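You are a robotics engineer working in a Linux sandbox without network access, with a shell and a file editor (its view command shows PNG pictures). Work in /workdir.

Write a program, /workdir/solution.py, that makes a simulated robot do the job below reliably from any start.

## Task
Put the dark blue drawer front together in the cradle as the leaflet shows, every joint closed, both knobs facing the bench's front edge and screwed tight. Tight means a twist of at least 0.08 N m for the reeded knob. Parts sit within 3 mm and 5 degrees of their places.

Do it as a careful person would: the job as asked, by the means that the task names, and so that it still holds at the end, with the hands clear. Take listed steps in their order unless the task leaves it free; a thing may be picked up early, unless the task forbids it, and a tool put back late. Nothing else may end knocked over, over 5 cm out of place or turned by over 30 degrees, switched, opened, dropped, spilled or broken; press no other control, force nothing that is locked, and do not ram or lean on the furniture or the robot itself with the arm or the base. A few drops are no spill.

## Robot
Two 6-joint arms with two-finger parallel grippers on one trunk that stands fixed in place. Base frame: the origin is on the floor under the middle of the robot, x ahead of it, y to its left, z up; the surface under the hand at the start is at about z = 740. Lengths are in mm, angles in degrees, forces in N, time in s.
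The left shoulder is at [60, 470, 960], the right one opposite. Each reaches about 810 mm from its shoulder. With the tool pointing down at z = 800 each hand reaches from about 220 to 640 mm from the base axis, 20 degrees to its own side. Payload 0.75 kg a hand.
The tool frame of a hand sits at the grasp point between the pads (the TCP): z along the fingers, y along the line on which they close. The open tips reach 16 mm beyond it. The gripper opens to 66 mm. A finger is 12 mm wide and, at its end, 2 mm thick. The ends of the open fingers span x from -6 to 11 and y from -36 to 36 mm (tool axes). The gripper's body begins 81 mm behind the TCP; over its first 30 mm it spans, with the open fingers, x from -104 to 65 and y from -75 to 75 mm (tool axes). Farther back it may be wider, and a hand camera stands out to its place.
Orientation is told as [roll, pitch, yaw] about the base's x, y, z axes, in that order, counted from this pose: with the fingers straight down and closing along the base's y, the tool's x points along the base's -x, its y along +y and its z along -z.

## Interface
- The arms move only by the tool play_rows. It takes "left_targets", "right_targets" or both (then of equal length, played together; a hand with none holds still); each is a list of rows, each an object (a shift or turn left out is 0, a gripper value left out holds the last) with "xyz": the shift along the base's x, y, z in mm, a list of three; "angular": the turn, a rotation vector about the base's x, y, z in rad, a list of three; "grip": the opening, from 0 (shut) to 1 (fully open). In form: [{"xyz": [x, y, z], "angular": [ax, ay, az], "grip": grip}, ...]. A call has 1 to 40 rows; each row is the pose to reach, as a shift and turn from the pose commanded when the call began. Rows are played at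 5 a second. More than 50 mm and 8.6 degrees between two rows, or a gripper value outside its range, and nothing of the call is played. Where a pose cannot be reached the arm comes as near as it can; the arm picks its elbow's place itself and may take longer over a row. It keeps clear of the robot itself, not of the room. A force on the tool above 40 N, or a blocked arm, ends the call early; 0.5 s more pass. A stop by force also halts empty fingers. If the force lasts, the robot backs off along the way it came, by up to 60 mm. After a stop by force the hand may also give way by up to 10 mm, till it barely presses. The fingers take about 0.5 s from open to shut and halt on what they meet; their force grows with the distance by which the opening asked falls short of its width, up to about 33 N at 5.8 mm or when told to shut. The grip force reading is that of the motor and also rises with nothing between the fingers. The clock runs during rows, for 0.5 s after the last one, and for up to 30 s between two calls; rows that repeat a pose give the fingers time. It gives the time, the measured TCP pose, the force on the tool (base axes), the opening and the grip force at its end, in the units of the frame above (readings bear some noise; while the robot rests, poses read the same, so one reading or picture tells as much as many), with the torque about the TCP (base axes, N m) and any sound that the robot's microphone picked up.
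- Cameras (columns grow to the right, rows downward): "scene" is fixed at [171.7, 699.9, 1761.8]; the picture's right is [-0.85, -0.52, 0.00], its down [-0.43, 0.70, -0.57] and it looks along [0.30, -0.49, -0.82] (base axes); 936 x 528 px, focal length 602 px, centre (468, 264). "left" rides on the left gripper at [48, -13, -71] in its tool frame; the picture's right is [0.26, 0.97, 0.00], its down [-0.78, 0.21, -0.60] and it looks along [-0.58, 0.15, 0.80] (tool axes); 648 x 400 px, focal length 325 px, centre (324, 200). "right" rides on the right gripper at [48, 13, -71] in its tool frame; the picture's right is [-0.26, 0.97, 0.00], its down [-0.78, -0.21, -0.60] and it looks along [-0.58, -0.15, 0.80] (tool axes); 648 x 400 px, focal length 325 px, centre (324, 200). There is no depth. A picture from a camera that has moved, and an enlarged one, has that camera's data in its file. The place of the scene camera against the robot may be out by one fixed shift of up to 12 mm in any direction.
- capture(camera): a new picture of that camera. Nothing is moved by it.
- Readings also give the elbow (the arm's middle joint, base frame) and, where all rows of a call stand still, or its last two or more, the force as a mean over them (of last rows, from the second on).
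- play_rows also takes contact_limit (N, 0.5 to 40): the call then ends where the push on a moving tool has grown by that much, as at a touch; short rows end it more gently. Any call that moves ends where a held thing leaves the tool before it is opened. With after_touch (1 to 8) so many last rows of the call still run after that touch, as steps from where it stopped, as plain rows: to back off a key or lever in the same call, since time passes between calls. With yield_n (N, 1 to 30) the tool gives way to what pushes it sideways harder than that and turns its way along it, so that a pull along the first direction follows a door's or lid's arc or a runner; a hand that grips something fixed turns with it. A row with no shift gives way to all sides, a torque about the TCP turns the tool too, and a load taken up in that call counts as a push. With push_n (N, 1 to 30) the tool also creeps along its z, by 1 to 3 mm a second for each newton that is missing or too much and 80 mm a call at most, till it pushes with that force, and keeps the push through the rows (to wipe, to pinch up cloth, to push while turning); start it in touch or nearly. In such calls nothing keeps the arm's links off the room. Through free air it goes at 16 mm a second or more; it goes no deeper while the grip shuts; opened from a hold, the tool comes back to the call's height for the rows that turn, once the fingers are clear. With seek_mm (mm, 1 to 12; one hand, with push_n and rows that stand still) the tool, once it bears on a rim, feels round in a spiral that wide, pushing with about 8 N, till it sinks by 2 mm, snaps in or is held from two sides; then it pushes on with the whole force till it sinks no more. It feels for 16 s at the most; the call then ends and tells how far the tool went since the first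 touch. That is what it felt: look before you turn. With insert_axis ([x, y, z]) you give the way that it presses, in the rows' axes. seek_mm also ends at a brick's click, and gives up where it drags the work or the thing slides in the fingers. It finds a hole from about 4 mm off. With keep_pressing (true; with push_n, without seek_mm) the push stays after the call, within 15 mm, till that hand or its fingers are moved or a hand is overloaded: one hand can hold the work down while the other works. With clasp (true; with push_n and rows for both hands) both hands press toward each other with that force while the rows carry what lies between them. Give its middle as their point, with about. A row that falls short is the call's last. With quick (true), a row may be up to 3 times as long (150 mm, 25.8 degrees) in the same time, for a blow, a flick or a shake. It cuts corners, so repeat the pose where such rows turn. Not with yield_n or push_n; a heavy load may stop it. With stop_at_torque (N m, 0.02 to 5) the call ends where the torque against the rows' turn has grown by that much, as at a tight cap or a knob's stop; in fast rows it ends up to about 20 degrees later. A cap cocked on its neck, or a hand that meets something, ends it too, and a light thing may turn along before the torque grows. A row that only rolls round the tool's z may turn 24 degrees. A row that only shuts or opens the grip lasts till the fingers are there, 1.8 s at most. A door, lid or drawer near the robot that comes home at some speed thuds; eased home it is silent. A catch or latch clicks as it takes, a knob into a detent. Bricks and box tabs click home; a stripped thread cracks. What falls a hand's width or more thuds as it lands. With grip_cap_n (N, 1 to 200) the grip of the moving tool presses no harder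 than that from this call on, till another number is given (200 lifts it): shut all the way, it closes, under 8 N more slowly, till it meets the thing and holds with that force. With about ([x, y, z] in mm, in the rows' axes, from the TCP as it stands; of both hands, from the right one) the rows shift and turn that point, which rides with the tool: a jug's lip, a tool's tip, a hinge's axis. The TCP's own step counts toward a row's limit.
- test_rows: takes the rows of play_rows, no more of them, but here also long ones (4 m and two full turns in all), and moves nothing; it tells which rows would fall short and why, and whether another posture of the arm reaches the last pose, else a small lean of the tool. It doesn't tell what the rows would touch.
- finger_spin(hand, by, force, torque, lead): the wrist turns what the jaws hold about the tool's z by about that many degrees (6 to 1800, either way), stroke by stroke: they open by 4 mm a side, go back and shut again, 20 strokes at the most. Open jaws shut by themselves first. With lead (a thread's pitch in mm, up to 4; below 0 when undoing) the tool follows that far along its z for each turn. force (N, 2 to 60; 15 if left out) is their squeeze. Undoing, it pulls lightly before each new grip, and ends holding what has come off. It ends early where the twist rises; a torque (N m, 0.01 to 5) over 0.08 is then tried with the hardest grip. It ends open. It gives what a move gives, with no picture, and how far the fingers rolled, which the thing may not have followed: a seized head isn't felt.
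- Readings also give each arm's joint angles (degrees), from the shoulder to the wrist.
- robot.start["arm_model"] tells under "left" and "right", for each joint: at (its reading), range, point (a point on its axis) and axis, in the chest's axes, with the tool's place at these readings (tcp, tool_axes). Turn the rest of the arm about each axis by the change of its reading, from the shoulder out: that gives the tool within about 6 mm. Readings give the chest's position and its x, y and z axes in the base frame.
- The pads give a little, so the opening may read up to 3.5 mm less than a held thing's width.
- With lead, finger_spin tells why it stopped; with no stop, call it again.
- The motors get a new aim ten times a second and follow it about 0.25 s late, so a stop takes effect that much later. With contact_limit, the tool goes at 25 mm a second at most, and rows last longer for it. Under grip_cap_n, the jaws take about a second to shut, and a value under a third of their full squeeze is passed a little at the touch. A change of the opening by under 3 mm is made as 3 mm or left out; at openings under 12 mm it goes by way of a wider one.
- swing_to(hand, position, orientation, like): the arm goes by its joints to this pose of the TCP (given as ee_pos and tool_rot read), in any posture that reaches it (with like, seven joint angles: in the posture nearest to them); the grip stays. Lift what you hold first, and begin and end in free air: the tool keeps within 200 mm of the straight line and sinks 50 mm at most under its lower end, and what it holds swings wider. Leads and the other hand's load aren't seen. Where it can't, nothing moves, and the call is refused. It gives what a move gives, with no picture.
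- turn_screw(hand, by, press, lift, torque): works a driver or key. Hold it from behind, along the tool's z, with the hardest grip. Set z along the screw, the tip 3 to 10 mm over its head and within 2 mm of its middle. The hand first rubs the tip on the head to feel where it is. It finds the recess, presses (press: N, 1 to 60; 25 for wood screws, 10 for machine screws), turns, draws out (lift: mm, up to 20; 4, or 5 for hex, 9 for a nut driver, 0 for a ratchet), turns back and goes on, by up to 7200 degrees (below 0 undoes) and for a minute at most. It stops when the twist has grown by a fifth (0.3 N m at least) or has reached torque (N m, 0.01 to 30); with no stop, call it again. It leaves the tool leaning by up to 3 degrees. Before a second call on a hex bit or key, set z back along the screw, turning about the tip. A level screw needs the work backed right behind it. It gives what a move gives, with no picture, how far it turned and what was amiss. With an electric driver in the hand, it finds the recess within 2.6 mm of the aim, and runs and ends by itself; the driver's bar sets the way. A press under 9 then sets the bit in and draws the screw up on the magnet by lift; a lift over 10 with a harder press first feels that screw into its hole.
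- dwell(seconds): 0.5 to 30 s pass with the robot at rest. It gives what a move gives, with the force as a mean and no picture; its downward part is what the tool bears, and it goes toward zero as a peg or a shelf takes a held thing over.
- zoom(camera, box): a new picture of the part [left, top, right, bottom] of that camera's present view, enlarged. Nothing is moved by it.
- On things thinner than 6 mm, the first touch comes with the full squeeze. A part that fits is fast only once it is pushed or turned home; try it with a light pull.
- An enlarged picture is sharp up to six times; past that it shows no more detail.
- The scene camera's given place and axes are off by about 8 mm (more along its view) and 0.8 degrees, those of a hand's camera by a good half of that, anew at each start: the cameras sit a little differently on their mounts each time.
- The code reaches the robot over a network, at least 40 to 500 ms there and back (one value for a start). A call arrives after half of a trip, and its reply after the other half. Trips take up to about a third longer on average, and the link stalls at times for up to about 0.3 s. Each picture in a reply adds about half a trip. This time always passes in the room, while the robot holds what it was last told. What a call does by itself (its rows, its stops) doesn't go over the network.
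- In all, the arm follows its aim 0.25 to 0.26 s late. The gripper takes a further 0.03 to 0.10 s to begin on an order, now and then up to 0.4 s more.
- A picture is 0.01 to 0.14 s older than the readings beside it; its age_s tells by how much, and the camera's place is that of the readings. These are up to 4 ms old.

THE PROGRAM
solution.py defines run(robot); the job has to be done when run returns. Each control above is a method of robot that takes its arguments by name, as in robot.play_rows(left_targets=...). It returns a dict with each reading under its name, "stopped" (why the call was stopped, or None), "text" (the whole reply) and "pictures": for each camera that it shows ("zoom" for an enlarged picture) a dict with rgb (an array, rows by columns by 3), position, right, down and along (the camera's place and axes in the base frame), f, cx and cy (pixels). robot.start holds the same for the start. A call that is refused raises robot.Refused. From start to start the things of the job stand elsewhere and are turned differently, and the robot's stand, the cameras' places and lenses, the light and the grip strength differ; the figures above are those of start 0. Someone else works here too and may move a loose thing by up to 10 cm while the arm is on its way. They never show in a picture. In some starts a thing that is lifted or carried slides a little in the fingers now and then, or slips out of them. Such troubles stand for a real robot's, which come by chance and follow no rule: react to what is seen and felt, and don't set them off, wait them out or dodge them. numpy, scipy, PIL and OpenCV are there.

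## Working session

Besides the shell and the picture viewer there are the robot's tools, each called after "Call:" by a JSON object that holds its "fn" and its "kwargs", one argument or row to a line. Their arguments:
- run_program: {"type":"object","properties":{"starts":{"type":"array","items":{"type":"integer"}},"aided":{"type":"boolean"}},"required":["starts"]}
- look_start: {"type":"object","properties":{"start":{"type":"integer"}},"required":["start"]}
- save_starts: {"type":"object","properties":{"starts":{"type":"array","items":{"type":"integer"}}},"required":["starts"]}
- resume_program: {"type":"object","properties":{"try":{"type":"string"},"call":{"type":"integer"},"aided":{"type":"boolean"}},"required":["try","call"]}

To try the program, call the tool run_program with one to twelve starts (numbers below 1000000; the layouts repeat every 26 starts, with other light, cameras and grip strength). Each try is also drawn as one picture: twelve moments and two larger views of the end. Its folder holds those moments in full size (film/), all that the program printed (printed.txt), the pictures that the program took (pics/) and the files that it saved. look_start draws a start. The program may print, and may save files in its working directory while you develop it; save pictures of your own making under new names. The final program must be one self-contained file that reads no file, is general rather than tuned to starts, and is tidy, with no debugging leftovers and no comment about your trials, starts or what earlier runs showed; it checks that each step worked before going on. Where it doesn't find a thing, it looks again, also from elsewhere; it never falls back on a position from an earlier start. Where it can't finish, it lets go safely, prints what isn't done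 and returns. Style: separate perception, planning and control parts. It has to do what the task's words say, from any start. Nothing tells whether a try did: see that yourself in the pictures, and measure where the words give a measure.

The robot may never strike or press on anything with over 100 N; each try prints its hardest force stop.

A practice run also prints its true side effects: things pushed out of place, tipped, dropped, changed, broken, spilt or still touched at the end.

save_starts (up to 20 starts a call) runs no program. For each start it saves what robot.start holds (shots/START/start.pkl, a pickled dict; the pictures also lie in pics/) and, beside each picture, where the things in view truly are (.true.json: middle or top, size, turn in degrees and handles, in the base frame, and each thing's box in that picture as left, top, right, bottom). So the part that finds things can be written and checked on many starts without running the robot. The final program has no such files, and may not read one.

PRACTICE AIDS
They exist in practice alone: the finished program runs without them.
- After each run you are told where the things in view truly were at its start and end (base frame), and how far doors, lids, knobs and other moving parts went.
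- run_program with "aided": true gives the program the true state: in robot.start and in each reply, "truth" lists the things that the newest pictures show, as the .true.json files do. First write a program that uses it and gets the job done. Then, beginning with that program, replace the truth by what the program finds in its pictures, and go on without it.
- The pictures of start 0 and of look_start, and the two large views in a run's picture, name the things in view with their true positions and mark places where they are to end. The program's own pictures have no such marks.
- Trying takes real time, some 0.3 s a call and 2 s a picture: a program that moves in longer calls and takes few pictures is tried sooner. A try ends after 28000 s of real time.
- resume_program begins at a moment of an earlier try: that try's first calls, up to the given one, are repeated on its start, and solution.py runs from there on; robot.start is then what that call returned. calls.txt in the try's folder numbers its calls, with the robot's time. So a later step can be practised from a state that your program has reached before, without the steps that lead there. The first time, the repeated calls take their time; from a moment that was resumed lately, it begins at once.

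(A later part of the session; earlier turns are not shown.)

```bash
cd /workdir; cat dev/d_belief.py dev/f_scene.py
```

```text
# ======================================================================================
# Perception: the joint estimate of all poses and of the robot's own errors
# ======================================================================================


def as_root(sigma):
    """A root of a covariance, from standard deviations or as it is given."""
    return np.diag(sigma) if np.ndim(sigma) == 1 else sigma


def spread(turn, shift, axes=np.eye(3)):
    """A root of a pose's covariance, from its deviations (degrees and mm) about and along some axes."""
    root = np.zeros((6, 6))
    root[:3, :3], root[3:, 3:] = axes * np.multiply(turn, DEG), axes * shift
    return root


class Belief:
    """Named values (poses or vectors) with one covariance. A pose varies by a turn and shift in its own axes."""

    def __init__(self):
        self.values, self.slots, self.cov = {}, {}, np.zeros((0, 0))

    def put(self, name, value, sigma):
        """Sets a value that owes nothing to the others."""
        self.drop(name)
        root = as_root(sigma)
        n, size = len(self.cov), len(root)
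        self.values[name], self.slots[name] = value, slice(n, n + size)
        self.cov = np.pad(self.cov, (0, size))
        self.cov[n:, n:] = root @ root.T

    def drop(self, name):
        if name in self.slots:
            gone = self.slots.pop(name)
            size = gone.stop - gone.start
            del self.values[name]
            self.cov = np.delete(np.delete(self.cov, gone, 0), gone, 1)
            self.slots = {key: slice(s.start - size, s.stop - size) if s.start > gone.start else s
                          for key, s in self.slots.items()}

    def loosen(self, name, sigma):
        root = as_root(sigma)
        self.cov[self.slots[name], self.slots[name]] += root @ root.T

    def turn(self, name, by):
        """Gives a pose other axes of its own."""
        slot, change = self.slots[name], twists(inverse(by))
        self.values[name] = self.values[name] @ by
        self.cov[slot, :] = change @ self.cov[slot, :]
        self.cov[:, slot] = self.cov[:, slot] @ change.T

    def fade(self, name, keep, sigma):
        """Keeps only a share of what is known of a vector that is otherwise as uncertain as sigma."""
        slot = self.slots[name]
        self.values[name] = keep * self.values[name]
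        self.cov[slot, :] *= keep[:, None]
        self.cov[:, slot] *= keep
        self.loosen(name, sigma * np.sqrt(1 - keep ** 2))

    def varied(self, step):
        values = {}
        for name, value in self.values.items():
            part = step[self.slots[name]]
            values[name] = value + part if value.ndim == 1 else value @ pose(rotation(part[:3]), part[3:])
        return values

    def state(self):
        return dict(self.values), dict(self.slots), self.cov.copy()

    def restore(self, state):
        self.values, self.slots, self.cov = dict(state[0]), dict(state[1]), state[2].copy()

    def locate(self, frame, values=None, known=None):
        """A frame's pose, and its twist for a change of each of the belief's numbers."""
        known = {} if known is None else known
        if frame not in known:
            if frame is None:
                known[frame] = np.eye(4), np.zeros((6, len(self.cov)))
            else:
                values = values or self.values
                known[frame] = frame.place(values, self.slots, *self.locate(frame.parent, values, known))
        return known[frame]

    def pose(self, frame):
        return self.locate(frame)[0]

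    def relative(self, frame, against):
        """A frame's pose in another, and the rates of its turn about and shift along its own axes."""
        (T, J), (base, base_rates) = self.locate(frame), self.locate(against)
        return inverse(base) @ T, np.linalg.solve(twists(T), J - base_rates)

    def doubt(self, frame, against=None):
        """The covariance of a frame's pose in another."""
        rates = self.relative(frame, against)[1]
        return rates @ self.cov @ rates.T

    def observe(self, frame, against, measured, sigma):
        """Takes in a measurement of a frame's pose in another."""
        T, rates = self.relative(frame, against)
        error = inverse(T) @ measured
        gain = self.cov @ rates.T @ np.linalg.inv(rates @ self.cov @ rates.T + as_root(sigma) @ as_root(sigma).T)
        self.values = self.varied(gain @ np.r_[rotation_vector(error[:3, :3]), error[:3, 3]])
        self.cov = self.cov - gain @ rates @ self.cov
        self.cov = (self.cov + self.cov.T) / 2


class Frame:
    """A frame that stands in its parent (None: the base) at a pose of the belief."""

    def __init__(self, name, parent=None):
        self.name, self.parent = name, parent

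    def place(self, values, slots, T, J):
        T, J = T @ values[self.name], J.copy()
        J[:, slots[self.name]] += twists(T)
        return T, J


class Fixed:
    """A frame at a known pose in its parent."""

    def __init__(self, T, parent=None):
        self.T, self.parent = T, parent

    def place(self, values, slots, T, J):
        return T @ self.T, J


class ToolFrame:
    """The true tool frame of an arm at some joint readings.

    The arm's errors are offsets and give of the joints and a shift of the shoulder; `play` names
    the small errors of the joints that change with every move.
    """

    ERRORS = np.r_[np.array([0.9, 0.5, 0.5, 2.6, 0.8, 1.4]) * DEG, np.array([0.05, 0.12, 0.5, 0.4]) * DEG, 3, 3, 3]
    PLAY = np.array([0.06, 0.06, 0.08, 0.14, 0.08, 0.14]) * DEG
    parent = None

    def __init__(self, hand, play, q, torques):
        self.hand, self.play, self.q, self.torques = hand, play, q, torques

    def slack(self, values, torques):
        """How far the joints truly are from their readings."""
        errors = values[self.hand]
        return errors[:6] + np.r_[0, errors[6:10], 0] * torques + values[self.play]

    def place(self, values, slots, T, J):
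        posture = Posture(self.hand, self.q + self.slack(values, self.torques))
        rates, J = posture.twists(), J.copy()
        J[:, slots[self.hand]] = np.c_[rates, (rates * self.torques)[:, 1:5], np.eye(6)[:, 3:]]
        J[:, slots[self.play]] = rates
        return shifted(posture.tool, values[self.hand][10:]), J


class View:
    """A picture with its camera's frame and the (frame, shape) pairs of all that may show in it."""

    def __init__(self, picture, camera, bodies):
        self.picture, self.camera, self.bodies = picture, camera, bodies

    def with_bodies(self, bodies):
        return View(self.picture, self.camera, self.bodies + bodies)


class Fit:
    """Moves the belief till the edges of the wanted frames lie on the edges in the views."""

    INDEPENDENT_POINTS = 30

    def __init__(self, belief, views, wanted, spacing=9):
        self.belief, self.views, self.wanted, self.spacing = belief, views, wanted, spacing
        self.prior = np.linalg.inv(belief.cov)
        self.root = np.linalg.cholesky(belief.cov)
        self.step = np.zeros(len(belief.cov))
        self.information = self.prior
        self.counts = {frame: np.zeros(2) for frame in wanted}

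    def run(self, sweep=True):
        self._sample()
        if sweep and self._sweep():
            self._sample()
        for reach, tolerances in ((8, (4.0, 2.5, 1.5)), (4, (1.2, 0.8, 0.7))):
            if reach == 4:
                self._sample()
            for edges in self.edges:
                edges.search(reach, self.spacing)
            for tolerance in tolerances:
                self._descend(tolerance)
        return self

    def support(self, frame):
        """The share of a frame's expected strong edge points that were found in place, and their number."""
        found, expected = self.counts[frame]
        return found / max(expected, 1), expected

    def surprise(self):
        return np.sqrt(self.step @ self.prior @ self.step)

    def accept(self):
        self.belief.values = self.belief.varied(self.step)
        cov = np.linalg.inv(self.information)
        self.belief.cov = (cov + cov.T) / 2

    def _placed(self):
        values, known = self.belief.varied(self.step), {}
        return lambda frame: self.belief.locate(frame, values, known)

    def _sample(self):
        locate = self._placed()
        self.seen, self.edges = [], []
        for view in self.views:
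            wanted = [b for b, (frame, _) in enumerate(view.bodies) if frame in self.wanted]
            placed = [(locate(frame)[0], shape) for frame, shape in view.bodies]
            edges = Edges(view.picture, locate(view.camera)[0], placed, wanted, self.spacing)
            if len(edges.body):
                self.seen.append(view)
                self.edges.append(edges)

    def _linearise(self, view, edges, locate):
        numbers = np.unique(edges.body)
        camera, camera_rate = locate(view.camera)
        shift, rates = edges.linearise(camera, {b: locate(view.bodies[b][0])[0] for b in numbers})
        return shift, rates, {b: locate(view.bodies[b][0])[1] - camera_rate for b in numbers}

    def _sweep(self):
        """Tries a grid along the belief's three most telling doubts; True if that moved the estimate."""
        locate, movers = self._placed(), []
        for view, edges in zip(self.seen, self.edges):
            _, rates, relative = self._linearise(view, edges, locate)
            mover = np.zeros((len(rates), 2, len(self.step)))
            for b, J in relative.items():
                mover[edges.body == b] = rates[edges.body == b] @ (J @ self.root)
            movers.append(mover)
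        if not movers:
            return False
        across = np.vstack([np.einsum("nc,nck->nk", e.normal, m) for e, m in zip(self.edges, movers)])
        _, sizes, modes = np.linalg.svd(across, full_matrices=False)
        sizes = sizes[:3] / np.sqrt(len(across))
        if sizes[0] < 2:
            return False
        pitch = max(1.5, (np.prod(np.maximum(6 * sizes, 2)) / 2500) ** (1 / len(sizes)))
        ticks = [np.arange(-int(3 * s / pitch), int(3 * s / pitch) + 1) * pitch / max(s, 1e-6) for s in sizes]
        grid = np.array(list(itertools.product(*ticks)))
        grid = grid[(grid ** 2).sum(1) < 10]
        score, count = np.zeros(len(grid)), 0
        for edges, mover in zip(self.edges, movers):
            places = edges.pixels[:, None] + np.einsum("nck,gk->ngc", mover @ modes[:len(sizes)].T, grid)
            half = edges.normal[:, None] * (0.8 + pitch * 0.8)
            change = edges.picture.read(places + half) - edges.picture.read(places - half)
            score += np.clip(edges.strength(change), 0, np.where(edges.firm, 0.3, 0.1)[:, None]).sum(0)
            count += len(places)
        best = np.argmax(score / count - 0.002 * (grid ** 2).sum(1))
        self.step = self.step + self.root @ (grid[best] @ modes[:len(sizes)])
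        return True

    def _descend(self, tolerance):
        locate = self._placed()
        information, pull = self.prior.copy(), -self.prior @ self.step
        self.counts = {frame: np.zeros(2) for frame in self.wanted}
        for view, edges in zip(self.seen, self.edges):
            shift, rates, relative = self._linearise(view, edges, locate)
            rows = np.einsum("nc,nck->nk", edges.normal, rates)
            noise = np.hypot(0.4, edges.blur * edges.picture.f / edges.depth)
            ways, trust = edges.misfit(shift, np.hypot(tolerance, 2 * noise))
            weight = trust / noise ** 2
            for b, J in relative.items():
                own = edges.body == b
                weighted = rows[own].T * weight[own] * min(1, self.INDEPENDENT_POINTS / own.sum())
                information += J.T @ (weighted @ rows[own]) @ J
                pull += J.T @ (weighted @ ways[own])
                self.counts[view.bodies[b][0]] += (trust[own & edges.firm] > 0.2).sum(), (own & edges.firm).sum()
        self.information = information
        self.step = self.step + np.linalg.solve(information, pull)



# ======================================================================================
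# Perception: the scene as it is known
# ======================================================================================


class Thing:
    """A thing of the job. It lies loose, is held by a hand, or is placed in the cradle."""

    def __init__(self, name, family, kind):
        self.name, self.family, self.kind, self.frame = name, family, kind, Frame(name)
        self.holder, self.grasp, self.attitude, self.placed = None, None, None, False
        self.grooves, self.identified = {}, family not in ("rail", "upright")


class Scene:
    """The things, the arms' true postures and the cameras' true places."""

    NUMBERS = {"rail": 2, "panel": 2, "upright": 3, "cradle": 1, "knob": 2}
    SCENE_CAMERA = spread(0.8, (10, 10, 16))

    def __init__(self, start):
        self.belief, self.things = Belief(), []
        self.names, self.balances = itertools.count(), {}
        self.tools, self.opening, self.q = {}, {}, {}
        for hand in SIDE:
            self.belief.put(hand, np.zeros(13), ToolFrame.ERRORS)
            self.belief.put(hand + " play", np.zeros(6), ToolFrame.PLAY)
            self.belief.put(hand + " camera", nominal_mount(hand), spread(0.4, (2.8, 2.8, 4.5)))
            self.tools[hand] = ToolFrame(hand, hand + " play", joint_angles(hand, tool_reading(start, hand)), 0)
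        self.belief.put("scene camera", camera_reading(start["pictures"]["scene"]), self.SCENE_CAMERA)

    def read(self, q, opening):
        """Takes in the arms' readings."""
        self.opening = dict(opening)
        for hand, tool in self.tools.items():
            travel = np.abs(q[hand] - tool.q)
            if travel.max() > 0.2 * DEG:
                self.belief.fade(tool.play, np.exp(-travel / (8 * DEG) - travel.max()), ToolFrame.PLAY)
                self.belief.loosen(hand, 0.02 * np.sqrt(min(travel.max(), 1)) * ToolFrame.ERRORS)
            tool.q, tool.torques = q[hand], Posture(hand, q[hand]).weight_torques(*self.load(hand))

    @property
    def cradle(self):
        return next((thing for thing in self.things if thing.kind is CRADLE), None)

    def held(self, hand):
        return next((thing for thing in self.things if thing.holder == hand), None)

    def load(self, hand):
        thing = self.held(hand)
        return (thing.kind.mass, self.belief.values[thing.name][:3, 3]) if thing else (0.0, np.zeros(3))

    def pose(self, thing):
        return self.belief.pose(thing.frame)

    def tool(self, hand):
        return self.belief.pose(self.tools[hand])

    def camera(self, name):
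        return Frame(name + " camera", self.tools.get(name))

    def readings_for(self, hand, tool):
        """The joint readings at which the tool truly has this pose; None if it is out of reach."""
        q = joint_angles(hand, shifted(tool, -self.belief.values[hand][10:]))
        if q is None:
            return None
        return q - self.tools[hand].slack(self.belief.values, Posture(hand, q).weight_torques(*self.load(hand)))

    def loose(self, family=None):
        return [t for t in self.things if not (t.placed or t.holder) and family in (None, t.family)]

    def missing(self):
        return [family for family, number in self.NUMBERS.items()
                if sum(thing.family == family for thing in self.things) < number]

    def add(self, family, kind, T, sigma):
        thing = Thing(f"{family} {next(self.names)}", family, kind)
        self.belief.put(thing.name, T, sigma)
        self.things.append(thing)
        return thing

    def remove(self, thing):
        self.things.remove(thing)
        self.belief.drop(thing.name)

    def attach(self, thing, parent, T, sigma):
        thing.frame.parent = parent
        self.belief.put(thing.name, T, sigma)

    def hold(self, hand, thing, grasp):
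        """Notes that a hand has shut on a thing, which squares it and centres it between the pads."""
        T = self.belief.relative(thing.frame, self.tools[hand])[0]
        closing, spot = T[:3, :3] @ grasp.tool[:3, 1], apply(T, grasp.tool[:3, 3])
        if thing.kind is KNOB or grasp.width < 6:
            closing, spot = unit(EY - T[1, 0] * T[:3, 0]), apply(T, grasp.tool[0, 3] * EX)
        square = rotation(cross(closing, EY))
        T = pose(square @ T[:3, :3], square @ (T[:3, 3] - spot) + spot * (1, 0, 1))
        if not thing.holder:
            thing.attitude = self.pose(thing)[:3, :3]
        thing.holder, thing.grasp, thing.placed = hand, grasp, False
        self.attach(thing, self.tools[hand], T, spread((1.2, 1.5, 1.2), (1.5, 0.8, 1.5), T[:3, :3].T))

    def let_go(self, thing, base=None):
        """Notes that a thing now rests on the bench, or on another thing of the front."""
        parent = base.frame if base else None
        T = self.belief.relative(thing.frame, parent)[0]
        thing.holder, thing.grasp, thing.placed = None, None, bool(base)
        self.attach(thing, parent, T, spread(1, 1.2))

    # Views

    def robot_bodies(self, tools):
        bodies = []
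        for hand, tool in tools.items():
            posture = Posture(hand, tool.q)
            bodies += [(Fixed(pose(None, side * self.opening[hand] / 2 * EY), tool), shape)
                       for side, shape in FINGERS.items()]
            bodies += [(tool, HAND_BODY), (Fixed(posture.fore_frame), FOREARM_BODY),
                       (Fixed(posture.upper_frame), UPPER_ARM_BODY)]
        return bodies + [(None, ROBOT_BASE), (None, BENCH_TOP)]

    def view(self, camera, raw, zoomed=False, lasting=False):
        """A view of a new picture. A lasting one stays valid when the arms have moved on."""
        picture = Picture(raw, self.balances.get(camera) if zoomed else None)
        self.balances[camera] = picture.balance
        tools = self.tools
        if lasting:
            tools = {hand: ToolFrame(hand, tool.play, tool.q, tool.torques) for hand, tool in tools.items()}
            if camera in tools:
                tools[camera].play = f"past play {next(self.names)}"
                self.belief.put(tools[camera].play, np.zeros(6), ToolFrame.PLAY)
        return View(picture, Frame(camera + " camera", tools.get(camera)), self.robot_bodies(tools))

    def forget_views(self):
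        for name in [name for name in self.belief.values if name.startswith("past play")]:
            self.belief.drop(name)

    def bodies(self):
        return [(thing.frame, thing.kind.shape) for thing in self.things]

    def fit(self, views, things, sweep=True):
        bodies = self.bodies()
        return Fit(self.belief, [view.with_bodies(bodies) for view in views], [t.frame for t in things]).run(sweep)

    def place_camera(self, hand, view):
        """Finds where a hand's camera truly sits, from the fingers that it sees."""
        fingers = [frame for frame, shape in view.bodies
                   if shape in FINGERS.values() and frame.parent is view.camera.parent]
        name = hand + " camera"
        for scale in (1.0, 0.3):
            self.belief.put(name, self.belief.values[name], scale * spread(0.4, (2.8, 2.8, 4.5)))
            fit = Fit(self.belief, [view], fingers, 12).run()
            fit.accept()
        self.belief.loosen(name, spread(0.1, 0.3))
        return min(fit.support(finger)[0] for finger in fingers) > 0.5

    def track(self, views, watched):
        """Takes in some views; returns those of the watched things that they don't show where they should be."""
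        rest = [thing for thing in self.things if thing not in watched]
        fit = self.fit(views, rest)
        found, expected = sum(fit.counts.values(), np.zeros(2))
        if found >= 0.5 * expected:
            fit.accept()
            for thing in self.loose():
                if thing in rest and fit.support(thing.frame)[0] < 0.25 and 20 < fit.support(thing.frame)[1] < found:
                    self.remove(thing)
        return [thing for thing in watched if not self._follow(views, thing)]

    def _follow(self, views, thing):
        """Finds a thing again that may have slid a little, or else by more."""
        before = self.belief.state()
        for turn, shift in ((0.4, 0.4), (5, 5)):
            if thing.holder:
                sigma = spread((0.3 * turn, turn, 0.3 * turn), (shift, 0.2 * shift, shift),
                               self.belief.values[thing.name][:3, :3].T)
            else:
                sigma = spread((0.4 * turn, 0.4 * turn, turn), shift, self.pose(thing)[:3, :3].T)
            self.belief.loosen(thing.name, sigma)
            fit = self.fit(views, [thing])
            share, count = fit.support(thing.frame)
            if share > 0.7 and count > 8:
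                fit.accept()
                return True
        self.belief.restore(before)
        return False

    # Telling parts apart

    @staticmethod
    def narrow_face(thing, side):
        """A narrow long face of a rail or upright: its normal and a grid of points across and along it."""
        normal, along = (side * EZ, 130 * EY) if thing.family == "rail" else (side * EY, 40 * EZ)
        return normal, 22.5 * normal + np.arange(-8, 9)[:, None, None] * EX + np.linspace(-1, 1, 15)[:, None] * along

    def read_grooves(self, view, thing):
        """Notes for each narrow face that the view shows well whether it has the dark stripe of a groove."""
        T, camera = self.pose(thing), self.belief.pose(view.camera)
        placed = [(self.belief.pose(frame), shape) for frame, shape in self.bodies() + view.bodies]
        for side in (-1, 1):
            normal, points = self.narrow_face(thing, side)
            pixels, depth = view.picture.pixels(camera, apply(T, points))
            lips = pixels[[0, -1]].reshape(-1, 2)
            met = first_hits(camera[:3, 3], view.picture.rays(camera, lips), placed)[0]
            shown = ((np.abs(met - depth[[0, -1]].ravel()) < 2) & view.picture.shows(lips, 2)).reshape(2, -1).all(0)
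            sight = apply(inverse(T), camera[:3, 3]) - points[8]
            shown &= (np.abs(sight[:, 0]) < 1.6 * sight @ normal) & (np.linalg.norm(pixels[0] - pixels[-1], axis=1) > 11)
            if shown.sum() >= 4:
                profile = view.picture.read(pixels[:, shown])[..., 0].mean(1)
                dip = min(profile[k] / min(profile[1:k].max(), profile[k + 1:-1].max()) for k in range(4, 13))
                thing.grooves.setdefault(side, []).append(dip)

    def grooved(self, thing, side):
        """Whether a narrow face has a groove; None if that isn't known."""
        dip = np.median(thing.grooves.get(side, [0.6]))
        return None if 0.5 < dip < 0.7 else bool(dip < 0.6)

    def identify(self):
        """Settles each rail's and upright's kind and which way round it lies; returns the faces still to be seen."""
        unseen = []
        for thing in self.loose("rail") + self.loose("upright"):
            faces = {side: self.grooved(thing, side) for side in (-1, 1)}
            kinds = [t.kind for t in self.things if t.family == "upright" and t is not thing and t.identified]
            one_groove = thing.family == "rail" or MUNTIN in kinds or False in faces.values()
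            if thing.identified:
                continue
            if thing.family == "upright" and (all(faces.values()) or kinds.count(STILE) == 2):
                thing.kind, thing.identified = MUNTIN, True
            elif one_groove and faces[-1] != faces[1]:
                thing.kind, thing.identified = RAIL if thing.family == "rail" else STILE, True
                if faces[-1] or faces[1] is False:
                    self.belief.turn(thing.name, HALF_TURN_X)
            else:
                unseen += [(thing, side) for side in (-1, 1) if faces[side] is None or faces[-1] is faces[1] is False]
                continue
            return self.identify()
        return unseen

    # Finding things

    def bench_map(self, views):
        sights = []
        for view in views:
            camera = self.belief.pose(view.camera)
            placed = [(self.belief.pose(frame), shape) for frame, shape in view.bodies + self.bodies()
                      if shape is not BENCH_TOP and shape is not CRADLE.shape]
            sights.append((view.picture, camera, silhouette(view.picture, camera, placed)))
        return BenchMap(sights)

    def relax(self, share):
        """Forgets a share of what is known of the cameras and of where things are."""
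        for hand in SIDE:
            self.belief.loosen(hand, share * ToolFrame.ERRORS)
        self.belief.loosen("scene camera", share * self.SCENE_CAMERA)
        for thing in self.things:
            if thing.frame.parent is None:
                self.belief.loosen(thing.name, share * self._rest_doubt(thing.family, self.pose(thing), 5, 12))

    def align(self, view):
        """Corrects a camera's pose by the things known so far; False if it shows too little of them."""
        fit = self.fit([view], self.things)
        found, expected = sum(fit.counts.values(), np.zeros(2))
        if found < max(0.65 * expected, 25):
            return False
        fit.accept()
        self.relax(0.1)
        return True

    def survey(self, views):
        """Finds what is missing, taking in each view as soon as known things tie it to the others."""
        tied, rest = [], list(views)
        while rest:
            fresh = [view for view in rest if self.align(view)] if self.things else rest[:1]
            if not fresh:
                break
            tied, rest = tied + fresh, [view for view in rest if view not in fresh]
            self._refit(tied)
            self.discover(tied if self.things else fresh)
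        self._refit(tied)
        self.discover(tied)
        return tied

    def _refit(self, views):
        """Fits everything anew to some views, and forgets the loose things that they don't bear out."""
        if self.things:
            self.relax(0.5)
            fit = self.fit(views, self.things, False)
            fit.accept()
            for thing in self.loose():
                share, count = fit.support(thing.frame)
                if share < 0.7 and count > 8:
                    self.remove(thing)

    def discover(self, views):
        """Looks for all missing things in some views, the large ones first."""
        for family in self.missing():
            while family in self.missing():
                bench = self.bench_map(views)
                matches = sorted(((score, T, pattern.kind) for pattern in PATTERNS[family]
                                  for score, T in bench.match(pattern, 3) if score > pattern.least),
                                 key=lambda match: -match[0])
                best = (0.65, None)
                for _, T, kind in matches:
                    for turn in (0, np.pi / 2) if kind is PANEL else (0,):
                        trial = self._try(views, family, kind, pose(rot_z(turn) @ T[:3, :3], T[:3, 3]))
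                        best = max(best, trial, key=lambda b: b[0])
                    if best[0] > 0.9:
                        break
                if best[1] is None:
                    break
                self._adopt(views[0].camera, family, *best[1:])

    @staticmethod
    def _rest_doubt(family, T, turn, shift):
        tilt, up = {"panel": (5, 6), "cradle": (0.02, 0.05)}.get(family, (0.5, 0.5))
        return spread((tilt, tilt, turn), (shift, shift, up), T[:3, :3].T)

    def _try(self, views, family, kind, T):
        """How well a thing fits the views when it lies about like this: a score, its kind, pose and doubt."""
        before = self.belief.state()
        self.belief.cov *= 0.02
        thing = self.add(family, kind, T, self._rest_doubt(family, T, 2.5, 3.5))
        fit = self.fit(views, [thing]).run(False)
        fit.accept()
        share, count = fit.support(thing.frame)
        T, doubt = self.pose(thing), np.linalg.cholesky(self.belief.doubt(thing.frame))
        self.things.remove(thing)
        self.belief.restore(before)
        return (kind is CRADLE or not self._occupied(kind, T)) * share * count / (count + 2), kind, T, doubt

    def _adopt(self, camera, family, kind, T, doubt):
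        """Takes in a new thing, whose pose is known as that camera sees it."""
        thing = self.add(family, kind, T, self._rest_doubt(family, T, 15, 80))
        thing.placed = kind is CRADLE
        self.belief.observe(thing.frame, camera, inverse(self.belief.pose(camera)) @ T,
                            np.c_[2 * doubt, spread((3, 3, 0), (0, 0, 30), T[:3, :3].T)])
        self._lay_flat(thing)

    def _occupied(self, kind, T):
        points = apply(T, kind.blocks[0][0] + 0.5 * (kind.probes - kind.blocks[0][0]))
        return any(np.any(np.all(np.abs(apply(inverse(self.pose(thing)), points) - centre) < half, axis=1))
                   for thing in self.things if thing.kind is not CRADLE for centre, half in thing.kind.blocks[:1])

    def _lay_flat(self, thing):
        """Takes a part that lies nearly flat on the bench to lie exactly so."""
        T = self.pose(thing)
        up = np.round(T[2, :3])
        if T[2, :3] @ up > np.cos(1.5 * DEG) and np.abs(up).sum() == 1:
            flat = pose(rotation(cross(T[:3, :3] @ up, EZ)) @ T[:3, :3], T[:3, 3])
            height = apply(flat, thing.kind.probes)[:, 2].min() - BENCH_Z
            if abs(height) < 2.5:
                self.belief.observe(thing.frame, None, shifted(flat, -height * EZ),
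                                    spread((0.2, 0.2, 40), (50, 50, 0.3), T[:3, :3].T))
```

```bash
cd /workdir; cat dev/g_plan.py
```

```text
# ======================================================================================
# Planning: keeping clear of things
# ======================================================================================

USUAL_LOW = np.array([-160, -95, 30, -163, 18, -165]) * DEG
USUAL_HIGH = np.array([160, 62, 165, 163, 108, 165]) * DEG
AT_WORK, IN_TRANSIT = np.array([7.0, 0.4, -1.0]), np.array([25.0, 18.0, 15.0])
RANDOM = np.random.default_rng(0)


def strain(q):
    """A cost that grows from 0 to 1 for each joint that nears an end of its usual range."""
    return (np.clip(1 - np.minimum(q - USUAL_LOW, USUAL_HIGH - q) / (22 * DEG), 0, 1) ** 2).sum()


def block_distances(points, blocks):
    """The distance of each point from the nearest of some blocks (axes, centres and half sizes)."""
    axes, centres, halves = blocks
    beyond = np.abs((points - centres[:, None]) @ axes) - halves[:, None]
    outside = np.maximum(beyond, 0)
    return (np.sqrt(np.einsum("bpk,bpk->bp", outside, outside)) + np.minimum(beyond.max(2), 0)).min(0)


def stacked(placed):
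    """The blocks of some (pose, blocks) pairs as three arrays."""
    rows = [(T[:3, :3], apply(T, centre), half) for T, blocks in placed for centre, half in blocks]
    return [np.array(column) for column in zip(*rows)]


class Arm:
    """An arm at true joint angles q, with its opening and the kind of thing that it holds at `hold`."""

    LINKS = np.array([(1 - t, t, 0) for t in (0.4, 0.6, 0.8, 1)] + [(0, 1 - t, t) for t in (0.17, 0.33, 0.5, 0.67, 0.83)])
    LINK_RADIUS = 48.0

    def __init__(self, hand, q, shift, opening, kind=None, hold=None):
        self.hand, self.q, self.shift, self.opening, self.kind, self.hold = hand, q, shift, opening, kind, hold
        self.posture = Posture(hand, q)
        self.tool = shifted(self.posture.tool, shift)

    def at(self, q):
        return Arm(self.hand, q, self.shift, self.opening, self.kind, self.hold)

    def reaching(self, tool, slack=0.0):
        """The arm with its tool at this pose, or None if that is out of its usual range."""
        q = joint_angles(self.hand, shifted(tool, -self.shift))
        if q is None or (q < USUAL_LOW - slack).any() or (q > USUAL_HIGH + slack).any():
            return None
        return self.at(q)

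    def holding(self, opening, kind=None, hold=None):
        return Arm(self.hand, self.q, self.shift, opening, kind, hold)

    def balls(self):
        """Centres and radii that cover the links, the hand, the fingers and the load, and where these start."""
        joints = np.array([self.posture.shoulder, self.posture.elbow, self.posture.wrist]) + self.shift
        spheres = HAND_SPHERES[self.hand]
        local = [spheres[:, :3]] + [probes + side * self.opening / 2 * EY for side, probes in FINGER_PROBES.items()]
        centres = np.vstack([self.LINKS @ joints, apply(self.tool, np.vstack(local))])
        starts = [0, len(self.LINKS) + len(spheres), len(centres)]
        centres = np.vstack([centres, apply(self.tool @ self.hold, self.kind.probes) if self.kind else [1e4 * EZ]])
        radii = np.zeros(len(centres))
        radii[:starts[1]] = np.r_[np.full(len(self.LINKS), self.LINK_RADIUS), spheres[:, 3]]
        return centres, radii, starts

    def from_itself(self):
        """How far the hand's outer parts and the load are from the arm's own links."""
        centres, radii, starts = self.balls
        links, outer = len(self.LINKS), np.r_[starts[1] - 4:starts[1], starts[2]:len(centres)]
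        return (cdist(centres[outer], centres[:links - 1]).min(1) - radii[outer]).min() - self.LINK_RADIUS

    def from_arm(self, arm):
        """The distance of each of this arm's balls from another arm and its load."""
        centres, radii, starts = arm.balls
        distances = (cdist(self.balls[0], centres[:starts[2]]) - np.maximum(radii[:starts[2]], 4)).min(1)
        distances[:self.balls[2][1]] -= 6
        if arm.kind:
            distances = np.minimum(distances, block_distances(self.balls[0], stacked([(arm.tool @ arm.hold, arm.kind.blocks)])))
        return distances


class Workspace:
    """What the arms must keep clear of: the bench, the things, each other and whatever stands behind the things."""

    YS = np.arange(-1000.0, 1001, 20)
    FIXED = [PLATFORM, (np.array([BENCH_FRONT + 500, 0, BENCH_Z - 50]), np.array([500, 1500, 50]))]
    LEVERS = np.array([750, 750, 550, 330, 350, 200])

    def __init__(self, things, arms, back, middle):
        """things maps each thing that isn't held to its pose; back is the x of the free space's end for each y."""
        self.things, self.arms, self.back, self.middle = things, arms, back, middle
        self.blocks = stacked([(np.eye(4), self.FIXED)] + [(T, thing.kind.blocks) for thing, T in things.items()])

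    def with_thing(self, thing, T=None):
        """The same with a thing put elsewhere, or taken away."""
        things = {t: P for t, P in {**self.things, thing: T}.items() if P is not None}
        return Workspace(things, self.arms, self.back, self.middle)

    def with_arms(self, *arms):
        return Workspace(self.things, arms, self.back, self.middle)

    def clearance(self, arm):
        """The free distance round an arm's body, its fingers and its load."""
        centres, radii, starts = arm.balls
        x, y, z = centres.T
        free = np.minimum(block_distances(centres, self.blocks), 760 - np.abs(y - self.middle))
        free = np.minimum(free, np.maximum(0.9 * (np.interp(y, self.YS, self.back) - x) + 0.45 * (z - BENCH_Z), z - 1030))
        for near in self.arms:
            if near.hand != arm.hand:
                free = np.minimum(free, arm.from_arm(near))
        clear = np.minimum.reduceat(free - radii, starts)
        clear[0] = min(clear[0], arm.from_itself() + 10)
        return clear

    def along(self, arm, tools, need, slack=0.0):
        """The arm at each of some tool poses and its least clearance; None if one is out of reach or too tight."""
        arms = []
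        for tool in tools:
            arms.append(arm.reaching(tool, slack))
            if arms[-1] is None:
                return None
        least = np.full(3, np.inf)
        for step in arms:
            least = np.minimum(least, self.clearance(step))
            if (least < need).any():
                return None
        return arms, least

    def _share_free(self, arm, start, end, need):
        """The share of a straight move of the joints that is free."""
        length, done, safe = np.abs(end - start) @ self.LEVERS + 1e-6, 0.0, 0.0
        while True:
            spare = (self.clearance(arm.at(start + done * (end - start))) - need).min()
            if spare < 0:
                return safe
            if done == 1:
                return 1.0
            safe, done = done, min(1.0, done + max(1.5 * spare, 20) / length)

    def route(self, arm, goal):
        """Joint angles that lead the arm to the goal by free straight moves, or None."""
        need = np.minimum(IN_TRANSIT, np.minimum(self.clearance(arm), self.clearance(arm.at(goal))) - 2)
        if self._share_free(arm, arm.q, goal, need) == 1:
            return [goal]
        trees = [[[arm.q]], [[goal]]]
        for count in range(600):
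            width = min(0.15 + count / 150, 1) * np.array([0.6, 0.6, 0.6, 1.2, 0.7, 1.5])
            target = arm.q + RANDOM.random() * (goal - arm.q) + width * (RANDOM.normal(size=6) - (0, 0.6, 0.3, 0, 0, 0))
            target, paths = np.clip(target, USUAL_LOW, USUAL_HIGH), {}
            for k in (count % 2, 1 - count % 2):
                path = min(trees[k], key=lambda nodes: np.abs(nodes[-1] - target) @ self.LEVERS)
                share = self._share_free(arm, path[-1], target, need)
                if share < 1:
                    share *= 0.8
                target = path[-1] + share * (target - path[-1])
                paths[k] = path + [target]
                if share > 0.05:
                    trees[k].append(paths[k])
            if share == 1:
                return self._shortened(arm, paths[0] + paths[1][-2::-1], need)[1:]
        return None

    def _shortened(self, arm, path, need):
        for _ in range(4):
            k = 1
            while k < len(path) - 1:
                before, after = path[k - 1], path[k + 1]
                eased = (path[k] + (before + after) / 2) / 2
                if self._share_free(arm, before, after, need) == 1:
                    del path[k]
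                    continue
                if self._share_free(arm, before, eased, need) == self._share_free(arm, eased, after, need) == 1:
                    path[k] = eased
                k += 1
        return path


# ======================================================================================
# Planning: grasps
# ======================================================================================


class Grasp:
    """A way to hold a part: the tool's pose in the part's axes, the way in, the part's width there and a cost."""

    def __init__(self, tool, into, width, cost):
        self.tool, self.hold, self.into, self.width, self.cost = tool, inverse(tool), into, width, cost
        self.opening = min(width + 18, FULL_OPENING)

    def measured(self, hold):
        """The same grasp with the part where it truly sits in the hand."""
        return Grasp(inverse(hold), self.into, self.width, self.cost)

    def approach(self, T):
        """The tool's poses on a part at T, and on the way out from there; a level way out soon bends up."""
        way = -T[:3, :3] @ unit(self.into + self.tool[:3, 2])
        level = abs(way[2]) < 0.15 and self.width < 45
        return [shifted(T @ self.tool, by) for by in (0, 20 * way, 22 * way + 45 * EZ if level else 48 * way)]


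def pinches(centre, into, closing, room, width, leans, cost=0.0):
    """Grasps on a spot, with fingertips that go `room` beyond it, leaning about the line on which they close."""
    grasps = []
    for flip, lean in itertools.product((-1, 1), {sign * lean * DEG for lean in leans for sign in (-1, 1)}):
        R = rotation(lean * closing) @ axes_from(into, flip * closing)
        beyond = min((room - 5 * abs(np.sin(lean))) / np.cos(lean), 14)
        grasps.append(Grasp(pose(R, centre - R @ (3.5, 0, 16 - beyond)), into, width, cost + 0.8 * lean ** 2))
    return grasps


def rail_grasps():
    grasps = []
    for s, y in itertools.product((-1, 1), (0, -28, 28)):
        grasps += pinches(np.array([0, y, s * 9]), -s * EZ, EX, 13, 20, (0, 15, 30, 45), abs(y) / 50)
        grasps += pinches(y * EY, -s * EX, EZ, 7.5, 45, (0, 20, 35), abs(y) / 50)
    return grasps


def upright_grasps():
    grasps = []
    for s in (-1, 1):
        for z in (0, -18, 18):
            grasps += pinches(z * EZ, -s * EX, EY, 7.5, 45, (0, 15, 27, 40), abs(z) / 100)
        grasps += pinches(s * 30 * EZ, -s * EZ, EX, 12, 20, (0, 20, 40, 55, 70))
    return grasps


def panel_grasps():
    grasps = []
    for turn in np.arange(0, 180, 22.5) * DEG:
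        grasps += pinches(-11.4 * EX, EX, rot_x(turn) @ EY, 6.4, 5, (0, 15, 28, 40))
    for s in (-1, 1):
        grasps += pinches(s * 43 * EZ, -s * EZ, EX, 12, 8, (0, 20, 35, 50))
    return grasps


def knob_grasps():
    return [grasp for turn in np.arange(0, 180, 30) * DEG
            for grasp in pinches(-22.5 * EX, EX, rot_x(turn) @ EY, 8, 30, (0, 20, 35))]


GRASPS = {"rail": rail_grasps(), "upright": upright_grasps(), "panel": panel_grasps(), "knob": knob_grasps()}


# ======================================================================================
# Planning: how a part gets to its place
# ======================================================================================


class Slot:
    """A place of the finished front: a pose on another slot's part, reached by going along `way`.

    Its entries are the distances from home at which the part goes into something.
    """

    def __init__(self, title, kind, base, offset, entries, way=-EZ):
        self.title, self.kind, self.base, self.offset, self.way = title, kind, base, offset, way
        self.entries, self.depth = entries, entries[0]
        self.family, self.thing = "upright" if kind in (STILE, MUNTIN) else kind.name, None
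        self.staging = base and shifted(self.raised(self.depth + 12), (25 + 25 * way[0]) * EZ)

    def nominal(self, cradle):
        """The part's pose in the finished front, for a cradle at this pose."""
        return self.base.nominal(cradle) @ self.offset if self.base else cradle

    def leading_points(self):
        """The points of the part that enter first."""
        ahead = self.kind.probes @ (self.way @ self.offset[:3, :3])
        return self.kind.probes[ahead > ahead.max() - 1]

    def raised(self, lift):
        """The part's pose on its base when it is still so far from home."""
        return shifted(self.offset, -lift * self.way)


def assembly():
    """The leaflet's steps, each a list of slots; the first slot is the cradle itself."""
    height = (RAIL_HEIGHT + UPRIGHT_HEIGHT) / 2
    cradle = Slot("cradle", CRADLE, None, None, [0])
    rail = Slot("bottom rail", RAIL, cradle, pose(None, (PLATE + RAIL_HEIGHT / 2) * EZ), [22])
    stiles = [Slot(hand + " stile", STILE, rail, pose(rot_z(np.pi * (s < 0)), (0, -s * STILE_Y, height)), [TENON])
              for hand, s in SIDE.items()]
    muntin = Slot("muntin", MUNTIN, rail, pose(None, height * EZ), [TENON])
    panels = [Slot(hand + " panel", PANEL, rail, pose(None, (0, -s * PANEL_Y, height)), [129, 109])
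              for hand, s in SIDE.items()]
    top = Slot("top rail", RAIL, rail, shifted(HALF_TURN_X, 2 * height * EZ), [TENON])
    knobs = [Slot(hand + " knob", KNOB, panel, pose(None, -4 * EX), [STUD], EX) for hand, panel in zip(SIDE, panels)]
    return [[cradle], [rail], stiles, [muntin], panels, [top], knobs]


class Option:
    """A way to do something with one hand, and what it costs."""

    def __init__(self, cost, arm, grasp, **details):
        self.cost, self.arm, self.grasp = cost, arm, grasp
        self.__dict__.update(details)


def cheapest(options):
    return min((option for option in options if option), key=lambda option: option.cost, default=None)


def effort(arms, clear):
    """The cost of some postures and of their least clearance."""
    return max(strain(arm.q) for arm in arms) + 1.5 * np.exp(-(clear[0] - AT_WORK[0]) / 12)


class Planner:
    """Chooses hands, grasps and meeting places for one part that is to go into one slot."""

    def __init__(self, space, thing, slot=None, base=None):
        self.space, self.arms = space.with_arms().with_thing(thing), {arm.hand: arm for arm in space.arms}
        self.thing, self.slot, self.base, self.grasps = thing, slot, base, GRASPS[thing.family]

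    def pick(self, hand, grasp, T, slack=0.0):
        """Taking the part from where it rests at T."""
        arm, tools = self.arms[hand].holding(grasp.opening), grasp.approach(T)
        if not arm.reaching(tools[0], slack):
            return None
        going = self.space.with_thing(self.thing, T).along(arm, tools, AT_WORK, slack)
        lifting = going and self.space.along(arm.holding(grasp.width, self.thing.kind, grasp.hold),
                                             [shifted(tools[0], 45 * EZ)], AT_WORK, slack)
        return lifting and Option(grasp.cost + effort(going[0] + lifting[0], going[1]), going[0][-1], grasp, pose=T)

    def put(self, hand, grasp, slack=0.0):
        """The best way to bring the part home in this grasp; `turn` is the symmetry that it uses."""
        slot, options = self.slot, []
        if slot.kind is KNOB and grasp.tool[0, 2] < np.cos(8 * DEG):
            return None
        arm = self.arms[hand].holding(grasp.width, slot.kind, grasp.hold)
        for turn in slot.kind.symmetries:
            tools = [self.base @ T @ turn @ grasp.tool
                     for T in (slot.offset, slot.raised(slot.depth / 2), slot.staging, slot.raised(slot.depth + 12))]
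            if slot.kind is KNOB:
                tools += [tools[0] @ pose(rot_z(roll * DEG)) for roll in (-55, 55)]
            going = self.space.along(arm, tools, AT_WORK - (0, 0, np.inf), slack)
            home = self.base @ slot.offset @ turn
            leaving = going and self.space.with_thing(self.thing, home).along(
                arm.holding(grasp.opening), grasp.approach(home), AT_WORK, slack)
            if leaving:
                cost = effort(going[0] + leaving[0], np.minimum(going[1], leaving[1]))
                options.append(Option(cost, going[0][2], grasp, turn=turn))
        return cheapest(options)

    def puts(self):
        options = [self.put(hand, grasp) for hand in SIDE for grasp in self.grasps] if self.slot else []
        return {(option.arm.hand, option.grasp): option for option in options if option}

    def picks(self, T):
        options = [self.pick(hand, grasp, T) for hand in SIDE for grasp in self.grasps]
        return sorted(filter(None, options), key=lambda option: option.cost)

    def direct(self, picks):
        """The best of some picks after which the same hand can put the part home."""
        return cheapest(Option(pick.cost + self.puts[key].cost, pick.arm, pick.grasp, pose=pick.pose)
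                        for pick in picks if (key := (pick.arm.hand, pick.grasp)) in self.puts)

    def best_pick(self, T):
        """The pick that leads home best: directly, through the other hand, or else by way of the bench."""
        picks = self.picks(T)
        options = [self.direct(picks)]
        if not options[0] or options[0].cost > 2:
            for hand in SIDE:
                for pick in [pick for pick in picks if pick.arm.hand == hand][:8]:
                    meeting = self.handover(hand, pick.grasp, 150)
                    if meeting:
                        options.append(Option(1.5 + pick.cost + meeting.cost, pick.arm, pick.grasp, pose=T))
        return cheapest(options) or cheapest(Option(pick.cost + 6, pick.arm, pick.grasp, pose=T) for pick in picks)

    def handover(self, hand, grasp, tries=700):
        """Where the part, held in this grasp, can pass to the other hand in a grasp that leads home."""
        takers = [put for (taker, _), put in self.puts.items() if taker != hand and put.grasp.width > 5
                  and self._compatible(hand, grasp, put.grasp)]
        takers = sorted(takers, key=lambda put: put.cost + put.grasp.cost)[:10]
        giver, taker, meetings = self.arms[hand].holding(grasp.width, self.thing.kind, grasp.hold), self.arms[other(hand)], []
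        for _ in range(tries * bool(takers)):
            R = axes_from(RANDOM.normal((0.3, 0.7 * SIDE[hand], -0.5), 0.4), RANDOM.normal(size=3))
            T = pose(R @ grasp.hold[:3, :3], RANDOM.uniform((260, -110, 860), (440, 110, 1060)))
            first = giver.reaching(T @ grasp.tool)
            for put in takers if first else ():
                second = taker.reaching(T @ put.grasp.tool)
                if second:
                    cost = put.cost + put.grasp.cost + strain(first.q) + strain(second.q) + (T[2, 3] - 860) / 400
                    meetings.append(Option(cost, first, put.grasp, pose=T))
        for meeting in sorted(meetings, key=lambda option: option.cost)[:60]:
            T, taking = meeting.pose, meeting.grasp
            if (self.space.clearance(meeting.arm) < IN_TRANSIT + 5).any():
                continue
            coming = self.space.with_arms(meeting.arm).along(taker.holding(taking.opening), taking.approach(T), AT_WORK + (3, 4, 0))
            holder = coming and coming[0][0].holding(taking.width, self.thing.kind, taking.hold)
            if coming and self.space.with_arms(holder).along(giver.holding(grasp.opening), grasp.approach(T), AT_WORK):
                return meeting
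        return None

    def _compatible(self, hand, grasp, taking):
        """Whether two hands can be on the part in these grasps at once."""
        def points(hand, grasp):
            tips = [probes + side * grasp.opening / 2 * EY for side, probes in FINGER_PROBES.items()]
            balls = np.vstack([HAND_SPHERES[hand] + (0, 0, 0, 7)] + [np.c_[tip, np.full(len(tip), 7)] for tip in tips])
            return apply(grasp.tool, balls[:, :3]), balls[:, 3]

        (a, ra), (b, rb) = points(hand, grasp), points(other(hand), taking)
        return (cdist(a, b) - ra[:, None] - rb).min() > 3

    def resting_place(self, hand, grasp, attitude, is_bare):
        """Where to lay the part down, about in this attitude, so that it is out of the way and easy to take."""
        kind, options = self.thing.kind, []
        up = np.eye(3)[np.abs(attitude[2]).argmax()] * np.sign(attitude[2, np.abs(attitude[2]).argmax()])
        flat = rotation(cross(attitude @ up, EZ) / np.sinc(np.arccos(min(attitude[2] @ up, 1)) / np.pi)) @ attitude
        height = BENCH_Z - (kind.probes @ flat[2]).min()
        for _ in range(3000):
            place = RANDOM.uniform((BENCH_FRONT + 25, self.space.middle - 560, height), (640, self.space.middle + 560, height))
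            T = pose(rot_z(RANDOM.uniform(-np.pi, np.pi)) @ flat, place)
            points = apply(T, kind.probes)
            others = [column[len(Workspace.FIXED):] for column in self.space.blocks]
            if not is_bare(points) or block_distances(points, others).min() < 22:
                continue
            down = self.pick(hand, grasp, T)
            if down:
                onward = self.direct(self.picks(T)) if self.slot else cheapest(self.picks(T))
                options.append(Option(down.cost + (onward.cost if onward else 5), down.arm, grasp, pose=T))
                if len(options) >= 25 or sum(option.cost < 2 for option in options) >= 4:
                    break
        return cheapest(options)


def built(space, slots, cradle):
    """The workspace as it will be when some more slots are filled."""
    for slot in slots:
        if not slot.thing:
            space = space.with_thing(Thing(slot.title, slot.family, slot.kind), slot.nominal(cradle))
    return space


def shut_in(space, thing, slots, cradle):
    """Whether a loose part lies where some slots are, or would be hard to take once they are filled."""
    T = space.things[thing]
    places = stacked([(shifted(slot.nominal(cradle), lift * EZ), slot.kind.blocks) for slot in slots for lift in (0, 30)])
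    if block_distances(apply(T, thing.kind.probes), places).min() < 8:
        return True
    later = cheapest(Planner(built(space, slots, cradle), thing).picks(T))
    if later and later.cost < 1.5:
        return False
    now = cheapest(Planner(space, thing).picks(T))
    return bool(now) and (not later or later.cost > now.cost + 0.5)


def viewpoint(space, arm, mount, points, hidden, facing=None, across=None, nearest=130):
    """A posture from which the arm's camera sees some points.

    hidden(arm, eye) tells the share of them that is hidden. The camera stands within 50 degrees of the
    direction `facing`, and rather at a right angle to the direction `across`.
    """
    centre, options = points.mean(0), []
    aim = rot_x(-12 * DEG)
    for _ in range(2500):
        direction, distance = unit(RANDOM.normal(size=3)), nearest * RANDOM.uniform(1, 1.8) ** 2
        direction[2] = abs(direction[2])
        if facing is not None:
            direction = unit(facing + 0.75 * direction)
        camera = pose(axes_from(-direction, RANDOM.normal(size=3)) @ aim, centre + distance * direction)
        there = arm.reaching(camera @ inverse(mount))
        if there:
            cost = distance / 200 + strain(there.q) + np.abs(there.q - arm.q) @ Workspace.LEVERS / 2500
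            cost += direction[2] ** 2 + (0 if across is None else 1.5 * (direction @ across) ** 2)
            options.append(Option(cost, there, None, eye=camera[:3, 3]))
    best = None
    for option in sorted(options, key=lambda option: option.cost):
        if best and option.cost > best.cost:
            break
        if (space.clearance(option.arm) > IN_TRANSIT + 3).all():
            option.cost += 4 * hidden(option.arm, option.eye)
            best = cheapest([best, option])
    return best and best.arm


def free_depth(things):
    """For each y of Workspace.YS: up to which x the bench is known to be free, judged by what lies on it."""
    points = np.vstack([apply(T, thing.kind.probes) for thing, T in things.items()])
    aside = np.maximum(np.abs(Workspace.YS[:, None] - points[:, 1]) - 60, 0)
    return np.maximum((points[:, 0] + 22 - 0.5 * aside).max(1), np.median(points[:, 0]) + 90)
```

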